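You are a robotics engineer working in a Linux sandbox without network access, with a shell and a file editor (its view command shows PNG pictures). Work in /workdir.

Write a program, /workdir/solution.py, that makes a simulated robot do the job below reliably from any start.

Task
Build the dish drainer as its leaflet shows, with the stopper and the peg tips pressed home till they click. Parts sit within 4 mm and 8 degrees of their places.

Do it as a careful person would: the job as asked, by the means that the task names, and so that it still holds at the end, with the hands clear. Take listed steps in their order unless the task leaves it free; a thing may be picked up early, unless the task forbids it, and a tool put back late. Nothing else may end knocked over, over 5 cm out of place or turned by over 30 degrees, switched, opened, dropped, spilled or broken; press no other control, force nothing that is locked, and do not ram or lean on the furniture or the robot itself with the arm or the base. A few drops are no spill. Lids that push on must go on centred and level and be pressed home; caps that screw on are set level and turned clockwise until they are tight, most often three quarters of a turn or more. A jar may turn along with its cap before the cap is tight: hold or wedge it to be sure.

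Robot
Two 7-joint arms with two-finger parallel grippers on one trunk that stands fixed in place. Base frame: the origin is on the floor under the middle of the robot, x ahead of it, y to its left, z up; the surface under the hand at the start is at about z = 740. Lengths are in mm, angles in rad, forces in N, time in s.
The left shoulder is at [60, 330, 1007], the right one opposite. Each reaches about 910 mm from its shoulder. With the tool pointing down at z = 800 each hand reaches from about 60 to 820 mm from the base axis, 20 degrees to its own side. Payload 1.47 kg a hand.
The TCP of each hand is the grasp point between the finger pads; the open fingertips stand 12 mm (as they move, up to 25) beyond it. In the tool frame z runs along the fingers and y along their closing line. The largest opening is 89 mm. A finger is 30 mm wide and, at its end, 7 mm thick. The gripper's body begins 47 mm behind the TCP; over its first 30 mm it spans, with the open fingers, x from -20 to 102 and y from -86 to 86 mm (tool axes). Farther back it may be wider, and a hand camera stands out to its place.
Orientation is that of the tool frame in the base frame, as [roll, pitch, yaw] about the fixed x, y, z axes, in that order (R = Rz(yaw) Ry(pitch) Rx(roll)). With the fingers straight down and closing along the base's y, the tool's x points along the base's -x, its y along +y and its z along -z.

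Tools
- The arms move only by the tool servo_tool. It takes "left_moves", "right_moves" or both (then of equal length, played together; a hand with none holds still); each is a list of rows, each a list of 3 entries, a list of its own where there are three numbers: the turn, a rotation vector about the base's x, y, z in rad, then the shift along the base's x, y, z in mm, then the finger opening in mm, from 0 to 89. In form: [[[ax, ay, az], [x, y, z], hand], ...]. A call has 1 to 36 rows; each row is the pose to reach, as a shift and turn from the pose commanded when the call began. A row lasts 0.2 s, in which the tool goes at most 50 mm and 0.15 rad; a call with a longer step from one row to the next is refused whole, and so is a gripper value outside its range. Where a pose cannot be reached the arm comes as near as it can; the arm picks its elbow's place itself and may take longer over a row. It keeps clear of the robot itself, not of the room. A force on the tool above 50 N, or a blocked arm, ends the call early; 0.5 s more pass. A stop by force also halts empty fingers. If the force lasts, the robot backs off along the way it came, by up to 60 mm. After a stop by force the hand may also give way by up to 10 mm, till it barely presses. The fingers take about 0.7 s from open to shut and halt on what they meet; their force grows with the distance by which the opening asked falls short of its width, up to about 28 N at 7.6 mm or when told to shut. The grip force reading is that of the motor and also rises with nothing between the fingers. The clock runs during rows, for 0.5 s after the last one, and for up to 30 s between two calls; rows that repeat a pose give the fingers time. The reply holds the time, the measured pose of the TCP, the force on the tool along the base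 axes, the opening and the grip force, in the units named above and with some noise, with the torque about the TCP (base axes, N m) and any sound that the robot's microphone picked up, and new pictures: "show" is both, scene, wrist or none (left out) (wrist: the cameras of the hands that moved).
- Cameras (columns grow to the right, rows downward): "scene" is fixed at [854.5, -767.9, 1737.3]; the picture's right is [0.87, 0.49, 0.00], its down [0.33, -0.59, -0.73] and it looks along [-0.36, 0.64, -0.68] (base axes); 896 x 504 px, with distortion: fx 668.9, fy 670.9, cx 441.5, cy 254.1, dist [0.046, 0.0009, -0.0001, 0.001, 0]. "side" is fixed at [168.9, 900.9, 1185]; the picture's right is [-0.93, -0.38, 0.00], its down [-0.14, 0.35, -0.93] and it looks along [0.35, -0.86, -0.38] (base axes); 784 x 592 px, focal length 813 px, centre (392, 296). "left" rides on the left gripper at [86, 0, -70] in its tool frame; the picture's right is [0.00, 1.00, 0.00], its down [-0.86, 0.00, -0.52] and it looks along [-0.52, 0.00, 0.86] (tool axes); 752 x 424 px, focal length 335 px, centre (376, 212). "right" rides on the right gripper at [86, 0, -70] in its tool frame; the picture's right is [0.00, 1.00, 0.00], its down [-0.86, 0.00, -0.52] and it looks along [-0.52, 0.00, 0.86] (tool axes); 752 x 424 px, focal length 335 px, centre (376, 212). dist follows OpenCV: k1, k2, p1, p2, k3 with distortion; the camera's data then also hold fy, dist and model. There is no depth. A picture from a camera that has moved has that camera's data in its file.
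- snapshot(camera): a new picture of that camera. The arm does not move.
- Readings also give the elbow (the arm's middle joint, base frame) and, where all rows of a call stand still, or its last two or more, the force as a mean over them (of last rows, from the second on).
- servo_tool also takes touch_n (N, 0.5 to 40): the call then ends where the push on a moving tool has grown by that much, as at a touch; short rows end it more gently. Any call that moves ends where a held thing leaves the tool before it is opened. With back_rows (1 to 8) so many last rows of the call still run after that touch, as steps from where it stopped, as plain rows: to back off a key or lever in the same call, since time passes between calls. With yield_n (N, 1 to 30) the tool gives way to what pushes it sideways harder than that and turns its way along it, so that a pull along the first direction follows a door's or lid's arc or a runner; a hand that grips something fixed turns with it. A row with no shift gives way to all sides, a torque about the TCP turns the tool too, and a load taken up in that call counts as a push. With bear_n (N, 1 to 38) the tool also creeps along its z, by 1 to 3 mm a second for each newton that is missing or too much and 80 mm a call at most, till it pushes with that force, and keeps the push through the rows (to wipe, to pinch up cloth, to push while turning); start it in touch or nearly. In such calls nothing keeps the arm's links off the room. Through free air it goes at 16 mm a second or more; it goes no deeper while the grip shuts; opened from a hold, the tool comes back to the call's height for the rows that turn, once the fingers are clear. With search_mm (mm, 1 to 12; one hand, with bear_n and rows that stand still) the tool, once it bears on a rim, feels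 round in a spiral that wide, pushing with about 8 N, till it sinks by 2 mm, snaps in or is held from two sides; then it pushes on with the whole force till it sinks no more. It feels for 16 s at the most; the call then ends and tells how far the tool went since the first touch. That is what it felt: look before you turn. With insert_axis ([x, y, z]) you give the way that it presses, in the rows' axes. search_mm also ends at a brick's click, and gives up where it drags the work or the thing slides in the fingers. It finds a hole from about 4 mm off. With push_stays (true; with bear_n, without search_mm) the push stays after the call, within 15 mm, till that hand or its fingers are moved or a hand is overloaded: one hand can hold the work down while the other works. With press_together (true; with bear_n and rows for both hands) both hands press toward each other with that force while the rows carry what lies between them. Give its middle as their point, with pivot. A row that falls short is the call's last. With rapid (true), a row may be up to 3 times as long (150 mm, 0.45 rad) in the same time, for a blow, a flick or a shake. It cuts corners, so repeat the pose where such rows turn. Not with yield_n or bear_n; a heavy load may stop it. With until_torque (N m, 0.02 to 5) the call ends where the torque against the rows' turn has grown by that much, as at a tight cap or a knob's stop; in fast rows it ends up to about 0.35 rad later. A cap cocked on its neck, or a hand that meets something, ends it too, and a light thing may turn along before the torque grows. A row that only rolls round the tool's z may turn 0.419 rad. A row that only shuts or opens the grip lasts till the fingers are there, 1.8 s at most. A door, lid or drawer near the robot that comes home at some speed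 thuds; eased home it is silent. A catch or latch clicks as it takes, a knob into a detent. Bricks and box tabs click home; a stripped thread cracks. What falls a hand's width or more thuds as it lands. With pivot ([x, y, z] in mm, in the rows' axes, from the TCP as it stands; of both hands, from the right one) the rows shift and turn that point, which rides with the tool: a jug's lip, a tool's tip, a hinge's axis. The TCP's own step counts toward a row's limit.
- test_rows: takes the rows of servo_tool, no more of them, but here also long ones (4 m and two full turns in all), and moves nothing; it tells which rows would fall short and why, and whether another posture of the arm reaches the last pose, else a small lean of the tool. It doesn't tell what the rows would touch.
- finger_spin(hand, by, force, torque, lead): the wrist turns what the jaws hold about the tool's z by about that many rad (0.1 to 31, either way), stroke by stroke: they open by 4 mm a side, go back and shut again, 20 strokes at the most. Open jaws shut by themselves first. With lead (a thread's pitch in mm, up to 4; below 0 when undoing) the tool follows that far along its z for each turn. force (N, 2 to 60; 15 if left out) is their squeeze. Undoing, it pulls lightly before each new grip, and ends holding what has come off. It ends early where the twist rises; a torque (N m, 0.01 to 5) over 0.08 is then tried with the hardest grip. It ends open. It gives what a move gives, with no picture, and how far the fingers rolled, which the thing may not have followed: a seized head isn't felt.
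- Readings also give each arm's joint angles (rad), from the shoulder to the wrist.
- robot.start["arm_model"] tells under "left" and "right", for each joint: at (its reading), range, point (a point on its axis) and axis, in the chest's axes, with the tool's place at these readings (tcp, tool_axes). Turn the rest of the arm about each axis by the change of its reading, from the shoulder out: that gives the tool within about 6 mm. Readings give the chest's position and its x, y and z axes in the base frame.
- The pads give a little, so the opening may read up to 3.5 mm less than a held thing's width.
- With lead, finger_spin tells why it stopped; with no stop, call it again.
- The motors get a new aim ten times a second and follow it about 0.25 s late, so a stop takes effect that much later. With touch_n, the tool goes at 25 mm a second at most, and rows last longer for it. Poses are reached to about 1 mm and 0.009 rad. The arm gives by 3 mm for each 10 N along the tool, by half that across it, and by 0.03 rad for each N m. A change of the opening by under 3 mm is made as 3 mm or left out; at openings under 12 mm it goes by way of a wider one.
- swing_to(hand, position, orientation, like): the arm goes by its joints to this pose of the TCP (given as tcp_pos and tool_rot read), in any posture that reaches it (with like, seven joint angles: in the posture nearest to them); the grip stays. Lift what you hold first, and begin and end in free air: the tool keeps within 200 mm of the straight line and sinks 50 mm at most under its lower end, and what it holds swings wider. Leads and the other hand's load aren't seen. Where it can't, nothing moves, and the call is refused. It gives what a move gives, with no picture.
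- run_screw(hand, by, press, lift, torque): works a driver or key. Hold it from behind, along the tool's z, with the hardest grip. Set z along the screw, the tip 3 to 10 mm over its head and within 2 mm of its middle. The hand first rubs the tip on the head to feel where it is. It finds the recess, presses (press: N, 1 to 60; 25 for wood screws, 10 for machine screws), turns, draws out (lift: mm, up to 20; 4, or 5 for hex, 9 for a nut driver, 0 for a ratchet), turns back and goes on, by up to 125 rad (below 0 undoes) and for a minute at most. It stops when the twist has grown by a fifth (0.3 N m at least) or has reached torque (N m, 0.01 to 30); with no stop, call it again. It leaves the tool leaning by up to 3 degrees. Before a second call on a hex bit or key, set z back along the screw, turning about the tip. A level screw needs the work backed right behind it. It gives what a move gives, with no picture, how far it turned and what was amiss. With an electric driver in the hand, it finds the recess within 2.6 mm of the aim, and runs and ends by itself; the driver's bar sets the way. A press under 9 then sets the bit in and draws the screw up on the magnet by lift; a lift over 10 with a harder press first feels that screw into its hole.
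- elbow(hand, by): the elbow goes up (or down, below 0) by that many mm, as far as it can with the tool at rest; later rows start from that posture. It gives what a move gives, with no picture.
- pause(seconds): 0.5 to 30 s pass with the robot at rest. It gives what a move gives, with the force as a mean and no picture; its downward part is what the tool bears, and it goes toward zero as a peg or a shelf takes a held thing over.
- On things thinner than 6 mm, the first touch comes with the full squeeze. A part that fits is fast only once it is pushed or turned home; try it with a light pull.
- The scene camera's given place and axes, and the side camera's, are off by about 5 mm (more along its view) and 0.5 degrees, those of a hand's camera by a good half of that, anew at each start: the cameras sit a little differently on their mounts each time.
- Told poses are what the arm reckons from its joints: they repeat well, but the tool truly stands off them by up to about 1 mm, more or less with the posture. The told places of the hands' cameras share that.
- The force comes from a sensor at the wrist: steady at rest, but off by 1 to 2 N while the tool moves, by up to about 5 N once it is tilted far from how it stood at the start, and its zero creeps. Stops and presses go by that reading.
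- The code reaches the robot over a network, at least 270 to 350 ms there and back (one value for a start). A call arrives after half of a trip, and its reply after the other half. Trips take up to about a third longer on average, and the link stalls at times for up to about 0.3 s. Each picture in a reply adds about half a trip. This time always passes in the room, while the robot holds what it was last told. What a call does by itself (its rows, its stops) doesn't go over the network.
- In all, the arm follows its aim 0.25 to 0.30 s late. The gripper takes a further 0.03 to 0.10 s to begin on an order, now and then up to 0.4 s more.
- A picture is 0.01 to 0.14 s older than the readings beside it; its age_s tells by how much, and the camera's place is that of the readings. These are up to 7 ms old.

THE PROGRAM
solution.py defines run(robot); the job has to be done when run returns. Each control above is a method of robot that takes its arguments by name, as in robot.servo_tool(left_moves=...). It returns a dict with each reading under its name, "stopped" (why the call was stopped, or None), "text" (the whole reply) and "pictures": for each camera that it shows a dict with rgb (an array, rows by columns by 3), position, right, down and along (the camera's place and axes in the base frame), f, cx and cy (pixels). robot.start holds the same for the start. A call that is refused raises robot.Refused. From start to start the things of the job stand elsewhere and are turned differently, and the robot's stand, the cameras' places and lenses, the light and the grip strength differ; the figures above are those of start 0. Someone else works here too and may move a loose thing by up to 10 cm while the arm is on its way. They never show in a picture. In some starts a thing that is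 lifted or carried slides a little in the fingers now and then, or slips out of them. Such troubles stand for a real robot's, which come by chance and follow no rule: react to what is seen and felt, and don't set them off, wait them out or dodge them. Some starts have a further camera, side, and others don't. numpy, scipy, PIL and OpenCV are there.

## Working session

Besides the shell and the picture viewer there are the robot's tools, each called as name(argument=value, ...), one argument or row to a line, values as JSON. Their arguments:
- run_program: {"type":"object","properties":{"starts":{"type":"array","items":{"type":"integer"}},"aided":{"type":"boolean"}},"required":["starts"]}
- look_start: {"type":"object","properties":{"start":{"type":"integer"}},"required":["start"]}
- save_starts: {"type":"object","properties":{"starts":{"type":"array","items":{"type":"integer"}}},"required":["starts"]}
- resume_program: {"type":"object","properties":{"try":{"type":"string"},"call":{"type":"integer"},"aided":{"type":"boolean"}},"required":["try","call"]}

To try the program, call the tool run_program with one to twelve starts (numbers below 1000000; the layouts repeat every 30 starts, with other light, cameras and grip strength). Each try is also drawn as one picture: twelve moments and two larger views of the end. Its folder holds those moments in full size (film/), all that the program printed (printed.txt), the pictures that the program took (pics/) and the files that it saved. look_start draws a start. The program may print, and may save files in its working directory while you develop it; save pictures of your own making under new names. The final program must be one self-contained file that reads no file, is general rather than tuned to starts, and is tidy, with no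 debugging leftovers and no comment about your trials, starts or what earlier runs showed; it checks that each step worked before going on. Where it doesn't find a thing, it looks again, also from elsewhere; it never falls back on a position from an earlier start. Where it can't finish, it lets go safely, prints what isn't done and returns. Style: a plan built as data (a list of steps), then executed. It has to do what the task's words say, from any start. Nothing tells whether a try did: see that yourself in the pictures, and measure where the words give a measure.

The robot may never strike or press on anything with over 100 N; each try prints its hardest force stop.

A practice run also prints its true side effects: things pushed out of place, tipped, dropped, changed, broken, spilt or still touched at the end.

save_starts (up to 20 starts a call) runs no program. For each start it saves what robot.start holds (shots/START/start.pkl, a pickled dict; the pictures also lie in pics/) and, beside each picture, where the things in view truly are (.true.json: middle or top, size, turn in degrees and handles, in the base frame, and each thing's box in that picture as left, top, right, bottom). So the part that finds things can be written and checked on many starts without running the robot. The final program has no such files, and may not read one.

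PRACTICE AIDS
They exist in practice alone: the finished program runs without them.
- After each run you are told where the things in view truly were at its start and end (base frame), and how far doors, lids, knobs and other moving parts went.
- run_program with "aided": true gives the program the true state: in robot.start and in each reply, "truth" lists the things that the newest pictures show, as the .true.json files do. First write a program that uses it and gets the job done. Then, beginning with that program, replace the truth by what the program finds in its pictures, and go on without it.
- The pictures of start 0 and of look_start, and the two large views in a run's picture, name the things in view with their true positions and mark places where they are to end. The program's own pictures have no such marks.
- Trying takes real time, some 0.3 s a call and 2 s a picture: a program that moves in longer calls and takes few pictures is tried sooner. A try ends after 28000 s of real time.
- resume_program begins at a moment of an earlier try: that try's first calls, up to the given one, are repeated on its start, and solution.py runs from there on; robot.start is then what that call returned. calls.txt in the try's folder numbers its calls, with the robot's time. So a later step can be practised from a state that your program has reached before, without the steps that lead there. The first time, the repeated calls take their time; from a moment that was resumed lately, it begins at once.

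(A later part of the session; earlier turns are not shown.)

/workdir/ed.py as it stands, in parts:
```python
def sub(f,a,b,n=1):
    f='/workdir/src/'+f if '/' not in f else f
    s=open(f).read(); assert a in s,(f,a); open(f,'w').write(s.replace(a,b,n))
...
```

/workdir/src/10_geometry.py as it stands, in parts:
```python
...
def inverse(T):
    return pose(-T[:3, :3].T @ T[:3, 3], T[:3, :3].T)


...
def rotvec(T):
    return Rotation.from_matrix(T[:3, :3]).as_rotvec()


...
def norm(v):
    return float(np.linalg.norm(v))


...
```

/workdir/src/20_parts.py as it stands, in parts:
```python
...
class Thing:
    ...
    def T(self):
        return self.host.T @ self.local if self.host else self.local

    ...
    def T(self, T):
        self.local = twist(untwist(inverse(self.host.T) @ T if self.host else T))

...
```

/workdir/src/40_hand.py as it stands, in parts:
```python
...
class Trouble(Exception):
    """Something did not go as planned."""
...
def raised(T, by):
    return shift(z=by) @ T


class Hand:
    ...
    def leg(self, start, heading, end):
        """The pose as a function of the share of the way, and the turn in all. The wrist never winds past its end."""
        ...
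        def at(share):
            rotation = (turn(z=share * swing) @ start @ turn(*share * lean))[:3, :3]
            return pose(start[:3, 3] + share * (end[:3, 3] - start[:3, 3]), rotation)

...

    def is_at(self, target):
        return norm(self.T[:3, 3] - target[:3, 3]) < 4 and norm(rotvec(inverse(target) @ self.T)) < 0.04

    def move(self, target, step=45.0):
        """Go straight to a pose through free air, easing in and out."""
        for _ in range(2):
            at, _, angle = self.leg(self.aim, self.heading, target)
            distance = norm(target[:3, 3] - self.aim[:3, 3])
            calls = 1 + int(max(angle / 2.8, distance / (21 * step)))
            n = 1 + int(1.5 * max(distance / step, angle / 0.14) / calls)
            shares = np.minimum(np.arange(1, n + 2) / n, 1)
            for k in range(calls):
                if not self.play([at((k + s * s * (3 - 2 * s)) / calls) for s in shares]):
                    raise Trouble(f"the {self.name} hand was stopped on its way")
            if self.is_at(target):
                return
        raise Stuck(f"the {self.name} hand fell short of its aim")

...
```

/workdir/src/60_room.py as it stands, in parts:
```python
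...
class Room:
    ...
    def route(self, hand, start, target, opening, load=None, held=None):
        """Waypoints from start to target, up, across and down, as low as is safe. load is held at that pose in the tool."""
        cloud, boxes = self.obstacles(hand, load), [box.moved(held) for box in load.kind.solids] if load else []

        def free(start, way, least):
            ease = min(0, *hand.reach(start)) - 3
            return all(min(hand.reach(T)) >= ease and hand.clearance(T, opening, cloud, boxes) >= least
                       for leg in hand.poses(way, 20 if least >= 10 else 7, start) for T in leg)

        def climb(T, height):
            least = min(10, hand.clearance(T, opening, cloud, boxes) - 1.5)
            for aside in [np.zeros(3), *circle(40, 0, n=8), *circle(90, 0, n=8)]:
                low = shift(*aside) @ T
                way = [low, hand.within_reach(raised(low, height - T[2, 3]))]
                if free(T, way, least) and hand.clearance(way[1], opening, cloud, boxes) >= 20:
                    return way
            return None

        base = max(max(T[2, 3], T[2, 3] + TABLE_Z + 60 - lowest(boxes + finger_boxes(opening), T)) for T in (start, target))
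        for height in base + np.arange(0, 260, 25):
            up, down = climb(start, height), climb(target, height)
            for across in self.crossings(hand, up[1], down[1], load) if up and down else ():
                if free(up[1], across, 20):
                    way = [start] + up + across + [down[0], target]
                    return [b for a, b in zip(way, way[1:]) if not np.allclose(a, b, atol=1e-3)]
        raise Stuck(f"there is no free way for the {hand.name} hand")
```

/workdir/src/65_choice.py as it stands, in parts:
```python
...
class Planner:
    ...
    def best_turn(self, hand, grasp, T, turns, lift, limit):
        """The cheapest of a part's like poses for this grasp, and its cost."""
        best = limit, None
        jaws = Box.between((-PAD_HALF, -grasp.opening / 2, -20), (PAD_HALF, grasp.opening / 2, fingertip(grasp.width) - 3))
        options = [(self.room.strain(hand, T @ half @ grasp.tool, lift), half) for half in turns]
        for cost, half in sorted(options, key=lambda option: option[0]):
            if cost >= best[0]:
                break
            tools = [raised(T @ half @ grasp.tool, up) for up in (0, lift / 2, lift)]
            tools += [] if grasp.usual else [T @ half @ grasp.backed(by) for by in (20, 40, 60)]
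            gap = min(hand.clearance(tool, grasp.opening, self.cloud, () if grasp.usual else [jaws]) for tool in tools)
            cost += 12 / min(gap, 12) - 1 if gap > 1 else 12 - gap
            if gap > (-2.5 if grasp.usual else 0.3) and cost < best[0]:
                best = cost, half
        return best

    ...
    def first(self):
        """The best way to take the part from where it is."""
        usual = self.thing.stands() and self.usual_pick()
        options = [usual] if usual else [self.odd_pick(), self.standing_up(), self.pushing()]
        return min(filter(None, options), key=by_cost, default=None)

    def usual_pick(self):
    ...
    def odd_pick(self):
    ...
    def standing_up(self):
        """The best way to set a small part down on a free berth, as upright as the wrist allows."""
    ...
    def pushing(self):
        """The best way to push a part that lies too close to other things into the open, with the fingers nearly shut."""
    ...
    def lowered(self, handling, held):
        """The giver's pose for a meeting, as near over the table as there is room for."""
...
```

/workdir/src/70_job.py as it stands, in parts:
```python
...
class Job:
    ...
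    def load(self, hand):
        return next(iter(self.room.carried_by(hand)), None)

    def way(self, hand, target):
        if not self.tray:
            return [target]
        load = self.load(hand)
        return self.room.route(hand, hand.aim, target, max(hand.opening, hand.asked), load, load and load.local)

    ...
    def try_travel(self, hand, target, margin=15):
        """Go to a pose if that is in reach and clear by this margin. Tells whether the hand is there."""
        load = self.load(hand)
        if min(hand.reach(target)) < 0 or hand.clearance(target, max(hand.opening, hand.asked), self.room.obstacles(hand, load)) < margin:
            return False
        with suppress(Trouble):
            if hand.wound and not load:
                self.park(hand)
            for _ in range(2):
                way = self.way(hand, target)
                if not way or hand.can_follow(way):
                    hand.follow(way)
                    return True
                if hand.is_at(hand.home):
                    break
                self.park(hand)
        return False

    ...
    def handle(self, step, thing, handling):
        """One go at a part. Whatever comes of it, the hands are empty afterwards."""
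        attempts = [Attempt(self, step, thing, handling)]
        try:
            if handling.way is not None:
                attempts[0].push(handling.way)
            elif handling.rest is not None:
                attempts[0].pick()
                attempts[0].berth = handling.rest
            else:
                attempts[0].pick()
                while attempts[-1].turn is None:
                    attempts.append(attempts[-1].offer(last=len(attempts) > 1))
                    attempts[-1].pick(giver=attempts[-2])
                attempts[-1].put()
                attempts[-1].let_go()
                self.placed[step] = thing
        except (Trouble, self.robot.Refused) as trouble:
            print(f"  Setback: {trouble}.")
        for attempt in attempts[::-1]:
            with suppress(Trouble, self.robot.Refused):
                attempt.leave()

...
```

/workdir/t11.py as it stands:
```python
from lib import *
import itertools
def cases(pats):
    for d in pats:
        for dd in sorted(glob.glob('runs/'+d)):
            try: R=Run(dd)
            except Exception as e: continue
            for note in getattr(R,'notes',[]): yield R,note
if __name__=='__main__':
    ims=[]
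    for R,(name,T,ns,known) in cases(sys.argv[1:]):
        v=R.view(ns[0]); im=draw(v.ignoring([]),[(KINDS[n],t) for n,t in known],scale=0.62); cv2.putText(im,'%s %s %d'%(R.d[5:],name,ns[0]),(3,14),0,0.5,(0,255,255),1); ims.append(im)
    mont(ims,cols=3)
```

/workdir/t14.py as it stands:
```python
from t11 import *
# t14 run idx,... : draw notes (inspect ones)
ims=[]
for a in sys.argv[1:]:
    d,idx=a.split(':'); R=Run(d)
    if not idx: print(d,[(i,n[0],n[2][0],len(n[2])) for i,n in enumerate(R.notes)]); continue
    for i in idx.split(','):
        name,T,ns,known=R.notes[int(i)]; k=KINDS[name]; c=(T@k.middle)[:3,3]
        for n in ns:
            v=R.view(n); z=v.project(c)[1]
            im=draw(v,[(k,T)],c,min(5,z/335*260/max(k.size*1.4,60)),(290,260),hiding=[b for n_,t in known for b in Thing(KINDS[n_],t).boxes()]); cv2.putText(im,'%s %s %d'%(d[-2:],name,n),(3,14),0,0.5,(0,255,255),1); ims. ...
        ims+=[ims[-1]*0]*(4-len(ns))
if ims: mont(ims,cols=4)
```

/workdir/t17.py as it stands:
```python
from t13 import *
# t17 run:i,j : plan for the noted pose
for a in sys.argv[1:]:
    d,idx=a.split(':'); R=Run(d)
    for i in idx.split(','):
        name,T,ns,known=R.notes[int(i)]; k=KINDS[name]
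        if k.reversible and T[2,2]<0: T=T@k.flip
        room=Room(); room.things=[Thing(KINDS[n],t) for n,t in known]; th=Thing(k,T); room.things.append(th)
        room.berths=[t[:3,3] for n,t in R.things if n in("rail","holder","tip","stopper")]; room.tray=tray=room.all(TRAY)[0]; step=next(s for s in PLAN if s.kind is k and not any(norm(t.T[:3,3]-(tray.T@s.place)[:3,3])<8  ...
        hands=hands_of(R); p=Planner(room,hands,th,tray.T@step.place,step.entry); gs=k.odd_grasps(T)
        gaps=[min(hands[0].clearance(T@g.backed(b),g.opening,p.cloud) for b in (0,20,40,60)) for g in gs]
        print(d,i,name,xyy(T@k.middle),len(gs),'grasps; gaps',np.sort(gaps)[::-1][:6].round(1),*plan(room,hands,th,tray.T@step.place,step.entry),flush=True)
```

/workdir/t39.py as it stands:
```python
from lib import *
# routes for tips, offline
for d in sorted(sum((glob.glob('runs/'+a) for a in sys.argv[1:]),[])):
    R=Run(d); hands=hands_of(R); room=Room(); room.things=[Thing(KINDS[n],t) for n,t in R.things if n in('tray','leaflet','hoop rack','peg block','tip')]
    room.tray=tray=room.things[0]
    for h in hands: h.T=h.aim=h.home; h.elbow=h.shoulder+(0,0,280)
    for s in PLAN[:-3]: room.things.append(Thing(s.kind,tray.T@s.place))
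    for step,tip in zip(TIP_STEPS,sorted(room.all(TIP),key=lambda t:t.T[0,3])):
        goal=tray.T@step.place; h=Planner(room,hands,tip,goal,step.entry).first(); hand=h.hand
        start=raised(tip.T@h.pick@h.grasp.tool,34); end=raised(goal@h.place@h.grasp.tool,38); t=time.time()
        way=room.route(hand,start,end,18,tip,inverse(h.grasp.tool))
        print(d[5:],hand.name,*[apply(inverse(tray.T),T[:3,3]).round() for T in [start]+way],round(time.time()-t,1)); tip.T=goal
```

```bash
cd /workdir && for d in runs/03[89]* runs/04[0-2]*; do grep -B1 'pick .* usual' $d/out.txt | grep -v '^--' | paste - - | sed 's/  */ /g' | awk -v d=${d##*/} '{c=$(NF-1); if (c+0>9) print d,$0}' | cut -c1-120; done | head -40; python3 t14.py '045*56:' | cut -c1-400; python3 t17.py '045*56:3'; grep 'pick' runs/045_start56/out.txt | tail -5
```

```text
038_start57 hoop 6 in the rails	 pick left usual [ 36. 0. 93.7 0. 180. ] 9.6 -79 
040_start41 hoop 3 in the rails	 pick left usual [ 36. 0. 93.7 0. 180. ] 12.5 88 
040_start41 hoop 4 in the rails	 pick left usual [ 36. 0. 93.7 0. 180. ] 13.6 88 
040_start41 divider 1 in the holder	 pick right usual [ -0. -6.7 126.2 90. 140. ] 18.0 1 
041_start41 hoop 5 in the rails	 pick left usual [ 36. 0. 93.7 0. 180. ] 12.8 88 
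041_start42 hoop 4 in the rails	 pick left usual [ 36. 0. 93.7 0. 180. ] 13.0 87 
045*56 [(0, 'stopper', 114, 4), (1, 'stopper', 132, 4), (2, 'tip', 308, 4), (3, 'tip', 326, 4), (4, 'tip', 375, 4), (5, 'tip', 394, 4), (6, 'tip', 444, 4), (7, 'tip', 463, 4), (8, 'tip', 514, 4), (9, 'tip', 532, 4), (10, 'tip', 584, 4), (11, 'tip', 602, 4)]
045*56 3 tip [555.1  43.3 755.9 120.7   0. ] 0 grasps; gaps [] tilt 20 | left usual [   2.6    2.6   31.6 -135.   160. ] cost 14.7 put 9.2
  pick left usual [ -3.7   0.   31.6   0.  160. ] 14.7 -14 
  pick right usual [ -5.8   0.   32.2   0.  150. ] 15.8 -15 
  pick left usual [-11.5   0.   30.6   0.  130. ] 16.3 -30 
  pick right usual [ -8.    0.   31.8   0.  140. ] 17.0 45 
  pick right usual [ -8.    0.   31.8   0.  140. ] 18.6 -44 
```

```bash
cd /workdir && cat > e.py <<'EOF'
from ed import *
f='65_choice.py'
sub(f,'''        options = [usual] if usual else [self.odd_pick(), self.standing_up(), self.pushing()]
        return min(filter(None, options), key=by_cost, default=None)
''','''        if usual and (usual.cost < 15 or not self.kind.small):
            return usual
        return min(filter(None, [usual, self.odd_pick(), self.standing_up(), self.pushing()]), key=by_cost, default=None)
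''')
sub(f,'if gap > 1 else 12 - gap','if gap > 1 else 11 + (1 - gap) * (8 if self.kind.small else 1)')
f='40_hand.py'
sub(f,'''                    raise Trouble(f"the {self.name} hand was stopped on its way")
''','''                    raise Trouble(f"the {self.name} hand was stopped on its way")
                if not self.is_at(at((k + 1) / calls), 4):
                    break
''')
sub(f,'''    def is_at(self, target):
        return norm(self.T[:3, 3] - target[:3, 3]) < 4 and norm(rotvec(inverse(target) @ self.T)) < 0.04
''','''    def is_at(self, target, slack=1):
        return norm(self.T[:3, 3] - target[:3, 3]) < 4 * slack and norm(rotvec(inverse(target) @ self.T)) < 0.04 * min(slack, 2)
''')
sub('70_job.py','''        with suppress(Trouble):
            if hand.wound''','''        with suppress(Trouble, self.robot.Refused):
            if hand.wound''')
f='60_room.py'
sub(f,'''        base = max(max(T''','''        def lowered(way):
            """A small part bounces far, so it is kept low till the last leg."""
            for drop in (100, 75, 50, 25) if load and load.kind.small else ():
                low = [raised(T, -drop) for T in way[1:-1]] + way[-2:-1]
                if len(low) > 2 and low[0][2, 3] > way[0][2, 3] - 3 and free(way[0], low, 15):
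                    return way[:1] + low + way[-1:]
            return way

        base = max(max(T''')
sub(f,'way = [start] + up + across + [down[0], target]','way = [start] + lowered(up + across) + [down[0], target]')
EOF
python3 e.py && ./build.sh && python3 t17.py '045*56:3' && python3 t39.py '041*' | cut -c1-200
```

```text
2274 solution.py
045*56 3 tip [555.1  43.3 755.9 120.7   0. ] 0 grasps; gaps [] tilt 20 | left usual [   2.6    2.6   31.6 -135.   160. ] cost 30.6 put 19.5
041_start39 right [ 223. -156.   65.] [ 223. -155.  151.] [215. 145. 150.] [ 74. 145. 150.] [ 74. 145. 175.] [ 74.  74. 175.] 0.3
041_start39 right [ 125. -156.   62.] [ 125. -156.   98.] [  75. -145.   98.] [  74. -145.  173.] [ 74.   0. 173.] 0.1
041_start39 right [ 240. -101.   62.] [ 240. -101.   73.] [ 215. -145.   73.] [  75. -145.   73.] [  74. -145.  173.] [ 74. -72. 173.] 0.1
041_start41 left [ 262. -182.   62.] [ 262. -182.   72.] [  75. -145.   73.] [  74. -145.  173.] [ 74.  72. 173.] 0.4
041_start41 left [ -56. -167.   64.] [ -56. -167.  100.] [  75. -145.  100.] [  74. -145.  175.] [ 74.   2. 175.] 0.1
041_start41 right [405.  39.  62.] [405.  39. 123.] [ 215. -145.  123.] [  75. -145.  123.] [  74. -145.  173.] [ 74. -72. 173.] 0.3
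041_start42 right [ 163. -238.   64.] [ 163. -238.  150.] [ 215. -125.  150.] [215. 125. 150.] [ 75. 125. 150.] [ 75. 125. 175.] [ 75.  70. 175.] 0.5
041_start42 right [  70. -222.   62.] [  70. -222.   73.] [  74. -145.   73.] [  75. -145.  173.] [ 75.  -0. 173.] 0.1
041_start42 right [ 379. -207.   64.] [ 379. -207.  100.] [  74. -145.  100.] [  75. -145.  175.] [ 75. -70. 175.] 0.2
041_start43 left [ 288. -219.   62.] [ 288. -219.   99.] [215. 145.  98.] [ 75. 145.  98.] [ 74. 145. 173.] [ 74.  72. 173.] 0.3
041_start43 left [ 333. -194.   62.] [ 333. -194.   74.] [  75. -145.   73.] [  74. -145.  173.] [ 74.   0. 173.] 0.1
041_start43 right [174. 144.  62.] [174. 144. 123.] [215. 145. 123.] [ 215. -145.  123.] [  75. -145.  123.] [  74. -145.  173.] [ 74. -72. 173.] 0.3
041_start44 left [ 292. -211.   61.] [ 292. -211.   98.] [  74. -145.   98.] [  75. -145.  173.] [ 75.  72. 173.] 0.4
041_start44 right [208. 172.  60.] [208. 172. 147.] [215. 145. 148.] [ 215. -145.  148.] [  75. -145.  148.] [  75. -145.  173.] [ 75.   0. 173.] 0.3
041_start44 right [151. 207.  63.] [152. 208. 175.] [215. 145. 175.] [ 215. -145.  175.] [  75. -145.  175.] [ 75. -70. 175.] 0.2
041_start45 right [ -54. -190.   62.] [ -53. -190.  173.] [ 215. -125.  173.] [215. 125. 173.] [ 75. 125. 173.] [ 75.  72. 173.] 0.5
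041_start45 right [ 317. -151.   61.] [ 317. -151.   72.] [  74. -145.   73.] [  75. -145.  173.] [ 75.   0. 173.] 0.1
041_start45 right [ 234. -127.   62.] [ 234. -127.   73.] [ 215. -145.   73.] [  74. -145.   73.] [  75. -145.  173.] [ 75. -72. 173.] 0.1
```

```bash
cd /workdir && for m in black ruff yapf autopep8 pyflakes flake8 pycodestyle pylint; do python3 -c "import $m" 2>/dev/null && echo have $m; done; for n in 120 125 130 140; do echo $n $(cat src/[0-8]*.py | grep -v '  #D$' | awk -v n=$n 'length>n' | wc -l); done; grep -n '' src/[0-8]*.py | grep -v '  #D$' | awk -F: '{l=$0; sub(/^[^:]*:[^:]*:/,"",l); if (length(l)>120) print substr($1,5,2)":"$2":"l}' | head -75
```

```text
120 85
125 57
130 32
140 4
20:76:    """Where a part can be pinched however it lies: along axis, or across it for a rod. The fingertips go depth past point.
20:88:        """Yields the ways to pinch a part at this pose: a frame with y along the closing line, the width and the depth."""
20:95:            faces = [np.cross(closing, axis)] if self.rod else [face for face in T[:3, :3].T if abs(face @ closing) < 0.5]
20:100:                    yield frame @ turn(x=-askew), self.width * math.cos(askew), self.depth + self.width / 2 * abs(math.sin(askew))
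20:154:                    grasps.append(Grasp(inverse(T) @ tool, grasp.width, grasp.opening, grasp.cost + slant(tilt_of(tool)) / 3, usual=False))
20:165:                       for grasp in pinches(floor, width, np.ptp(across) + spare - width, (0, 25, 45), cost=floor + 10 - spare)]
20:254:    walls(180, 110, 5, 21) + [post(180, 110, 0, FLOOR), post(13, 13, 0, 10, *DRAIN)] + [wall.moved(shift(*SEAT)) for wall in walls(32, 58, 3.4, 13)]
20:260:    [Edge("outline", [lathe([(8, 0), (8.7, 5.5)]), lathe([(13, 5.5), (13, 8.6)]), lathe([(7, 8.6), (7, 22), (5.6, 23.4)])], RED)],
20:271:    folds=2, reversible=True, grasps=sum((pinches(4, 20, 14, (0, 15, 30, -15), x=x, cost=abs(x) / 15) for x in (0, -30, 30)), []),
20:302:    folds=2, reversible=True, grasps=pinches(90, 3, 13, (0, 15, -12)) + pinches(99, 48, 12, (0, 10, 20, 30, 40), heading=math.pi / 2, cost=2.0),
20:311:    folds=0, grasps=pinches(70, 12, 14, TILTS), proof=0.4, spans=[Span((0, 0, z), UP, 12, 5, rod=True) for z in (0, 14, 35, 60, 85, 105)])
20:342:     for p in ([(45, 17.5), (157, 17.5), (157, 86), (45, 86)], [(-197.5, 222), (-129.5, 196), (-106.5, 225), (-171.5, 248)])]
20:346:    [Box(turn(x=60 * DEG) @ shift(0, 150, -4), (212, 158, 6)), post(150, 75, 0, 110, y=140), post(212, 100, 0, 4, y=100)],
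20:351:    PEG_BLOCK: [(PEG, upright(x, 0, 4)) for x in BLOCK_HOLES] + [(DIVIDER, upright(x, 0, 4, math.pi / 2)) for x in BLOCK_SLOTS],
30:36:            order = cv2.convexHull(uv, returnPoints=False)[:, 0] if edge.style == "outline" else np.arange(len(uv))[::-1]
30:69:        self.blinds = [b.moved(hand.T) for b in finger_boxes(hand.opening) + body_boxes(hand.opening)[:1]] + hand.other.boxes()
30:117:        rise = np.max([image - np.maximum(np.roll(image, step, (0, 1)), np.roll(image, -step, (0, 1))) for step in steps], axis=0)
30:168:    """support is the share of the model's edges that the pictures bear out, ends that of the edges that run across them."""
30:246:            change = np.linalg.solve(J.T @ (J * weight[:, None]) + np.diag(doubt ** -2), J.T @ (weight * miss) - x / doubt ** 2)
30:253:    return Fit(frame @ twist(x[:6]) @ inverse(frame) @ T, borne.sum() / trust.sum(), borne @ across / (trust @ across + 1e-9), len(miss))
30:284:                dx, dy = np.gradient(cv2.GaussianBlur(self.laid(cv2.GaussianBlur(image, (0, 0), 1.0), homography), (0, 0), 0.8))
30:286:                total = total + seen * self.laid(view.open, homography) * (dx + 1j * dy) / np.sqrt(dx ** 2 + dy ** 2 + (2 * least) ** 2)
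30:292:        """The likeliest poses of a bent white wire that may lie any way, best first. known lists the boxes of other things."""
30:295:            seen = [(cv2.resize(np.float32(seen), size) > 0.99, self.laid(view.ridges, homography)) for view, homography, seen in self.plane(z)]
30:311:        scores = ndimage.map_coordinates(ndimage.maximum_filter(volume, 2) ** 2, ((traces - origin) / self.cell).T, order=1).mean(axis=0)
30:316:            scores[np.linalg.norm(traces[:, [0, -1]].mean(axis=1) - traces[best, [0, -1]].mean(axis=0), axis=1) < 10] = 0
30:350:                np.add.at(stencil, (np.rint(where.real / self.cell).astype(int), np.rint(where.imag / self.cell).astype(int)), normals)
40:30:        self.chest, self.model = pose(start["chest position"], np.transpose(start["chest axes"])), start["arm_model"][name]
40:148:        return norm(self.T[:3, 3] - target[:3, 3]) < 4 * slack and norm(rotvec(inverse(target) @ self.T)) < 0.04 * min(slack, 2)
50:16:RAIL_STEPS = tuple(Step(f"rail {k + 1} on its pins", RAIL, upright(RAIL_X, y, FLOOR), 14) for k, y in enumerate((RAIL_Y, -RAIL_Y)))
50:20:DIVIDER_STEPS = tuple(Step(f"divider {k + 1} in the holder", DIVIDER, HOLDER_STEP.place @ upright(x, 0, 4.3, math.pi / 2), 96, (HOLDER_STEP,))
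60:18:    """The things that are known, the hands' poses that went badly, and the berths: where loose parts stood on the table."""
60:37:        return kind.bottom(T) > TABLE_Z - 1 - give and all(box.distance(points).min() > -give for box in self.boxes(*without))
60:66:            return np.mean([fit(part.kind, T @ part.local, survey.views, doubt(1, lean=1), hiding=hiding).support for part in parts])
60:94:        searches += [([view], [raised(rest, lift) for rest in rests]) for lift in (0, 30) for view in views[:2] if kind is not HOOP]
60:97:            hints = [hint for T in poses for hint in islice(survey.search(kind, T), 3) if self.is_vacant(kind, hint[1], give=7)]
60:116:                    self.locate(thing, survey, yaw_of(thing.T) + np.arange(-35, 35) * DEG if thing.kind.folds == 1 else None)
60:135:        shunned = sum(5 for other, T in self.shunned if other is hand and norm(untwist(inverse(T) @ tool) / (40, 40, 40, .5, .5, .5)) < 1)
60:137:        return (spin / 1.3) ** 2 + max(0, 40 - ease) / 15 + max(0, -hand.reach(raised(tool, lift + 90))[0]) / 30 + across + shunned
60:140:        """Ways between two points, first those that keep off the tray, where a small part that fell would be hard to get at."""
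60:143:        ways = [[start, *corners, (end[0], side * (110 + wide), end[2]), end] for wide, side, n in product((35, 15), (1, -1), range(3))
60:158:            yield [pose(point, line[int(far / (run[-1] + 1) * len(line))][:3, :3]) for point, far in zip(points[1:-1], run)] + [end]
60:164:        """Waypoints from start to target, up, across and down, as low as is safe. load is held at that pose in the tool."""
60:189:        base = max(max(T[2, 3], T[2, 3] + TABLE_Z + 60 - lowest(boxes + finger_boxes(opening), T)) for T in (start, target))
65:35:        jaws = Box.between((-PAD_HALF, -grasp.opening / 2, -20), (PAD_HALF, grasp.opening / 2, fingertip(grasp.width) - 3))
65:65:        return min(filter(None, [usual, self.odd_pick(), self.standing_up(), self.pushing()]), key=by_cost, default=None)
65:70:            cost, pick = self.best_turn(hand, grasp, level(self.thing.T), self.kind.turns(), self.kind.lift(grasp), limit - grasp.cost)
65:111:            floor = min(kind.bottom(T), lowest(finger_boxes(grasp.width), tool), lowest(body_boxes(grasp.opening), tool) - 6)
65:112:            cost = option.cost + 10 + slant(tilt) / 3 + (8 if grasp.rough else lean_of(T) / DEG / 5) + (kind.bottom(T) - floor) / 2
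65:124:        """For each way in which the part is free to slide: what that gains in room for the fingers, its heading and how far."""
65:142:                if (gaps(clear + far * ahead) < -1.5).any() or middle[0] + far * ahead[0] < min(middle[0] - 5, berths[:, 0].min()):
65:150:        """The best way to push a part that lies too close to other things into the open, with the fingers nearly shut."""
65:160:                cost = max(self.room.strain(hand, shift(*share * way) @ tool, 40) for share in (0, 1)) + (height - heights[0]) / 4
65:161:                options.append(Handling(cost, hand, Grasp(inverse(thing.T) @ tool, opening, opening, 0, usual=False), pose(), way=way))
65:165:                if hand.clearance(tool, opening, own) > 1 and all(hand.clearance(T, opening, self.cloud) > 0.3 for T in tools):
65:166:                    return replace(option, cost=option.cost + (60 if gain < 4 else 45 if kind.small else 20) + 10 * thing.pushes)
65:180:            options += [Handling(grasp.cost + 8, hand, grasp, pose()) for grasp in kind.odd_grasps(lying, (0, 30, -30), [6], [13])]
65:198:                cost += min([back.cost for back in self.passes(option.hand, option.grasp, limit - cost, last=True)], default=math.inf)
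65:209:            tools = [(taker.other, giving)] + [(taker, giving @ held @ handling.pick @ grasp.backed(by)) for by in (0, 60)]
65:218:        """The easiest pose before the chest for a hand that gives a part, and its cost; the grasps are in the part's frame."""
65:221:        between = pose((giving[:3, 3] + taking[:3, 3]) / 2, np.c_[normal, np.cross(giving[:3, 2], normal), giving[:3, 2]])
65:228:            cost = sum(self.room.strain(hand, tool, 0) + 3 * tool[2, 1] ** 4 + max(0, -tool[2, 0]) for hand, tool in tools)
70:40:        cloud, boxes = self.room.obstacles(hand, load), [box.moved(load.local) for box in load.kind.solids] if load else []
70:43:            if all(hand.clearance(T, hand.asked, cloud, boxes) > 5 for T in hand.poses([step], 10)[0]) and hand.can_follow([step]):
70:60:        if min(hand.reach(target)) < 0 or hand.clearance(target, max(hand.opening, hand.asked), self.room.obstacles(hand, load)) < margin:
70:103:            views += [self.look_at(hand, (x, y * hand.side, TABLE_Z), distance, heading * DEG, tilt) for hand in self.hands
70:104:                      for x, y, distance, tilt in ((400, 370, 400, 31), (400, 150, 400, 31), (700, 130, 430, 51), (700, 340, 430, 51))]
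70:113:        room.spot(LEAFLET, Survey(views, behind - (130, 230), behind + (260, 230)), yaw_of(self.tray.T) + np.arange(-30, 30, 1.0) * DEG)
70:153:        """A list with a picture of a point at a hand, taken along its closing line by the other hand; empty if none can be had."""
70:155:        for distance, side, angle, (about, tilt) in product((320, 390, 460), (1, -1), (50, 75, 120), ((0, -20), (180, 80))):
70:161:                seen = fit(self.tray.kind, self.tray.T, [view], doubt(1.5, 0.5, yaw=0.3), hiding=self.room.boxes(self.tray))
70:187:        seats = [(rack, rack.T @ half @ local) for rack in room.things for k, local in RACKED.get(rack.kind, ()) if k is kind
70:190:        fits = [(fit(kind, T, views, doubt(0.7, 3, 1.5, 0.5 * bool(kind.folds)), hiding=room.boxes()), host) for host, T in seats
70:253:        """The parts still to be placed: first those fallen onto the tray, then those that stand ready, then the rest."""
70:360:        return max(grasp.width - 4.5, 1.2) < self.hand.opening < (grasp.opening - 2 if grasp.rough else grasp.width + 1.5)
```

```bash
cd /workdir; cat build.sh; wc -l src/*.py; ls runs | tail -8; awk 'length>120 && $0 !~ /#D$/ {print FILENAME":"FNR": "length}' src/*.py | wc -l
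```

```text
#!/bin/bash
cd /workdir
if [ "$1" = final ]; then cat src/[0-8]*.py | grep -v '  #D$' > solution.py; else cat src/[0-8]*.py debug_tail.py > solution.py; fi
if [ -n "$2" ]; then cat $2 >> solution.py; fi
python3 -c "import solution" && wc -l solution.py
    24 src/00_head.py
   149 src/10_geometry.py
   384 src/20_parts.py
   360 src/30_vision.py
   216 src/40_hand.py
    28 src/50_plan.py
   198 src/60_room.py
   233 src/65_choice.py
   600 src/70_job.py
  2192 total
043_start39
044_start39
045_start14
045_start2
045_start53
045_start54
045_start56
045_start9
85
```

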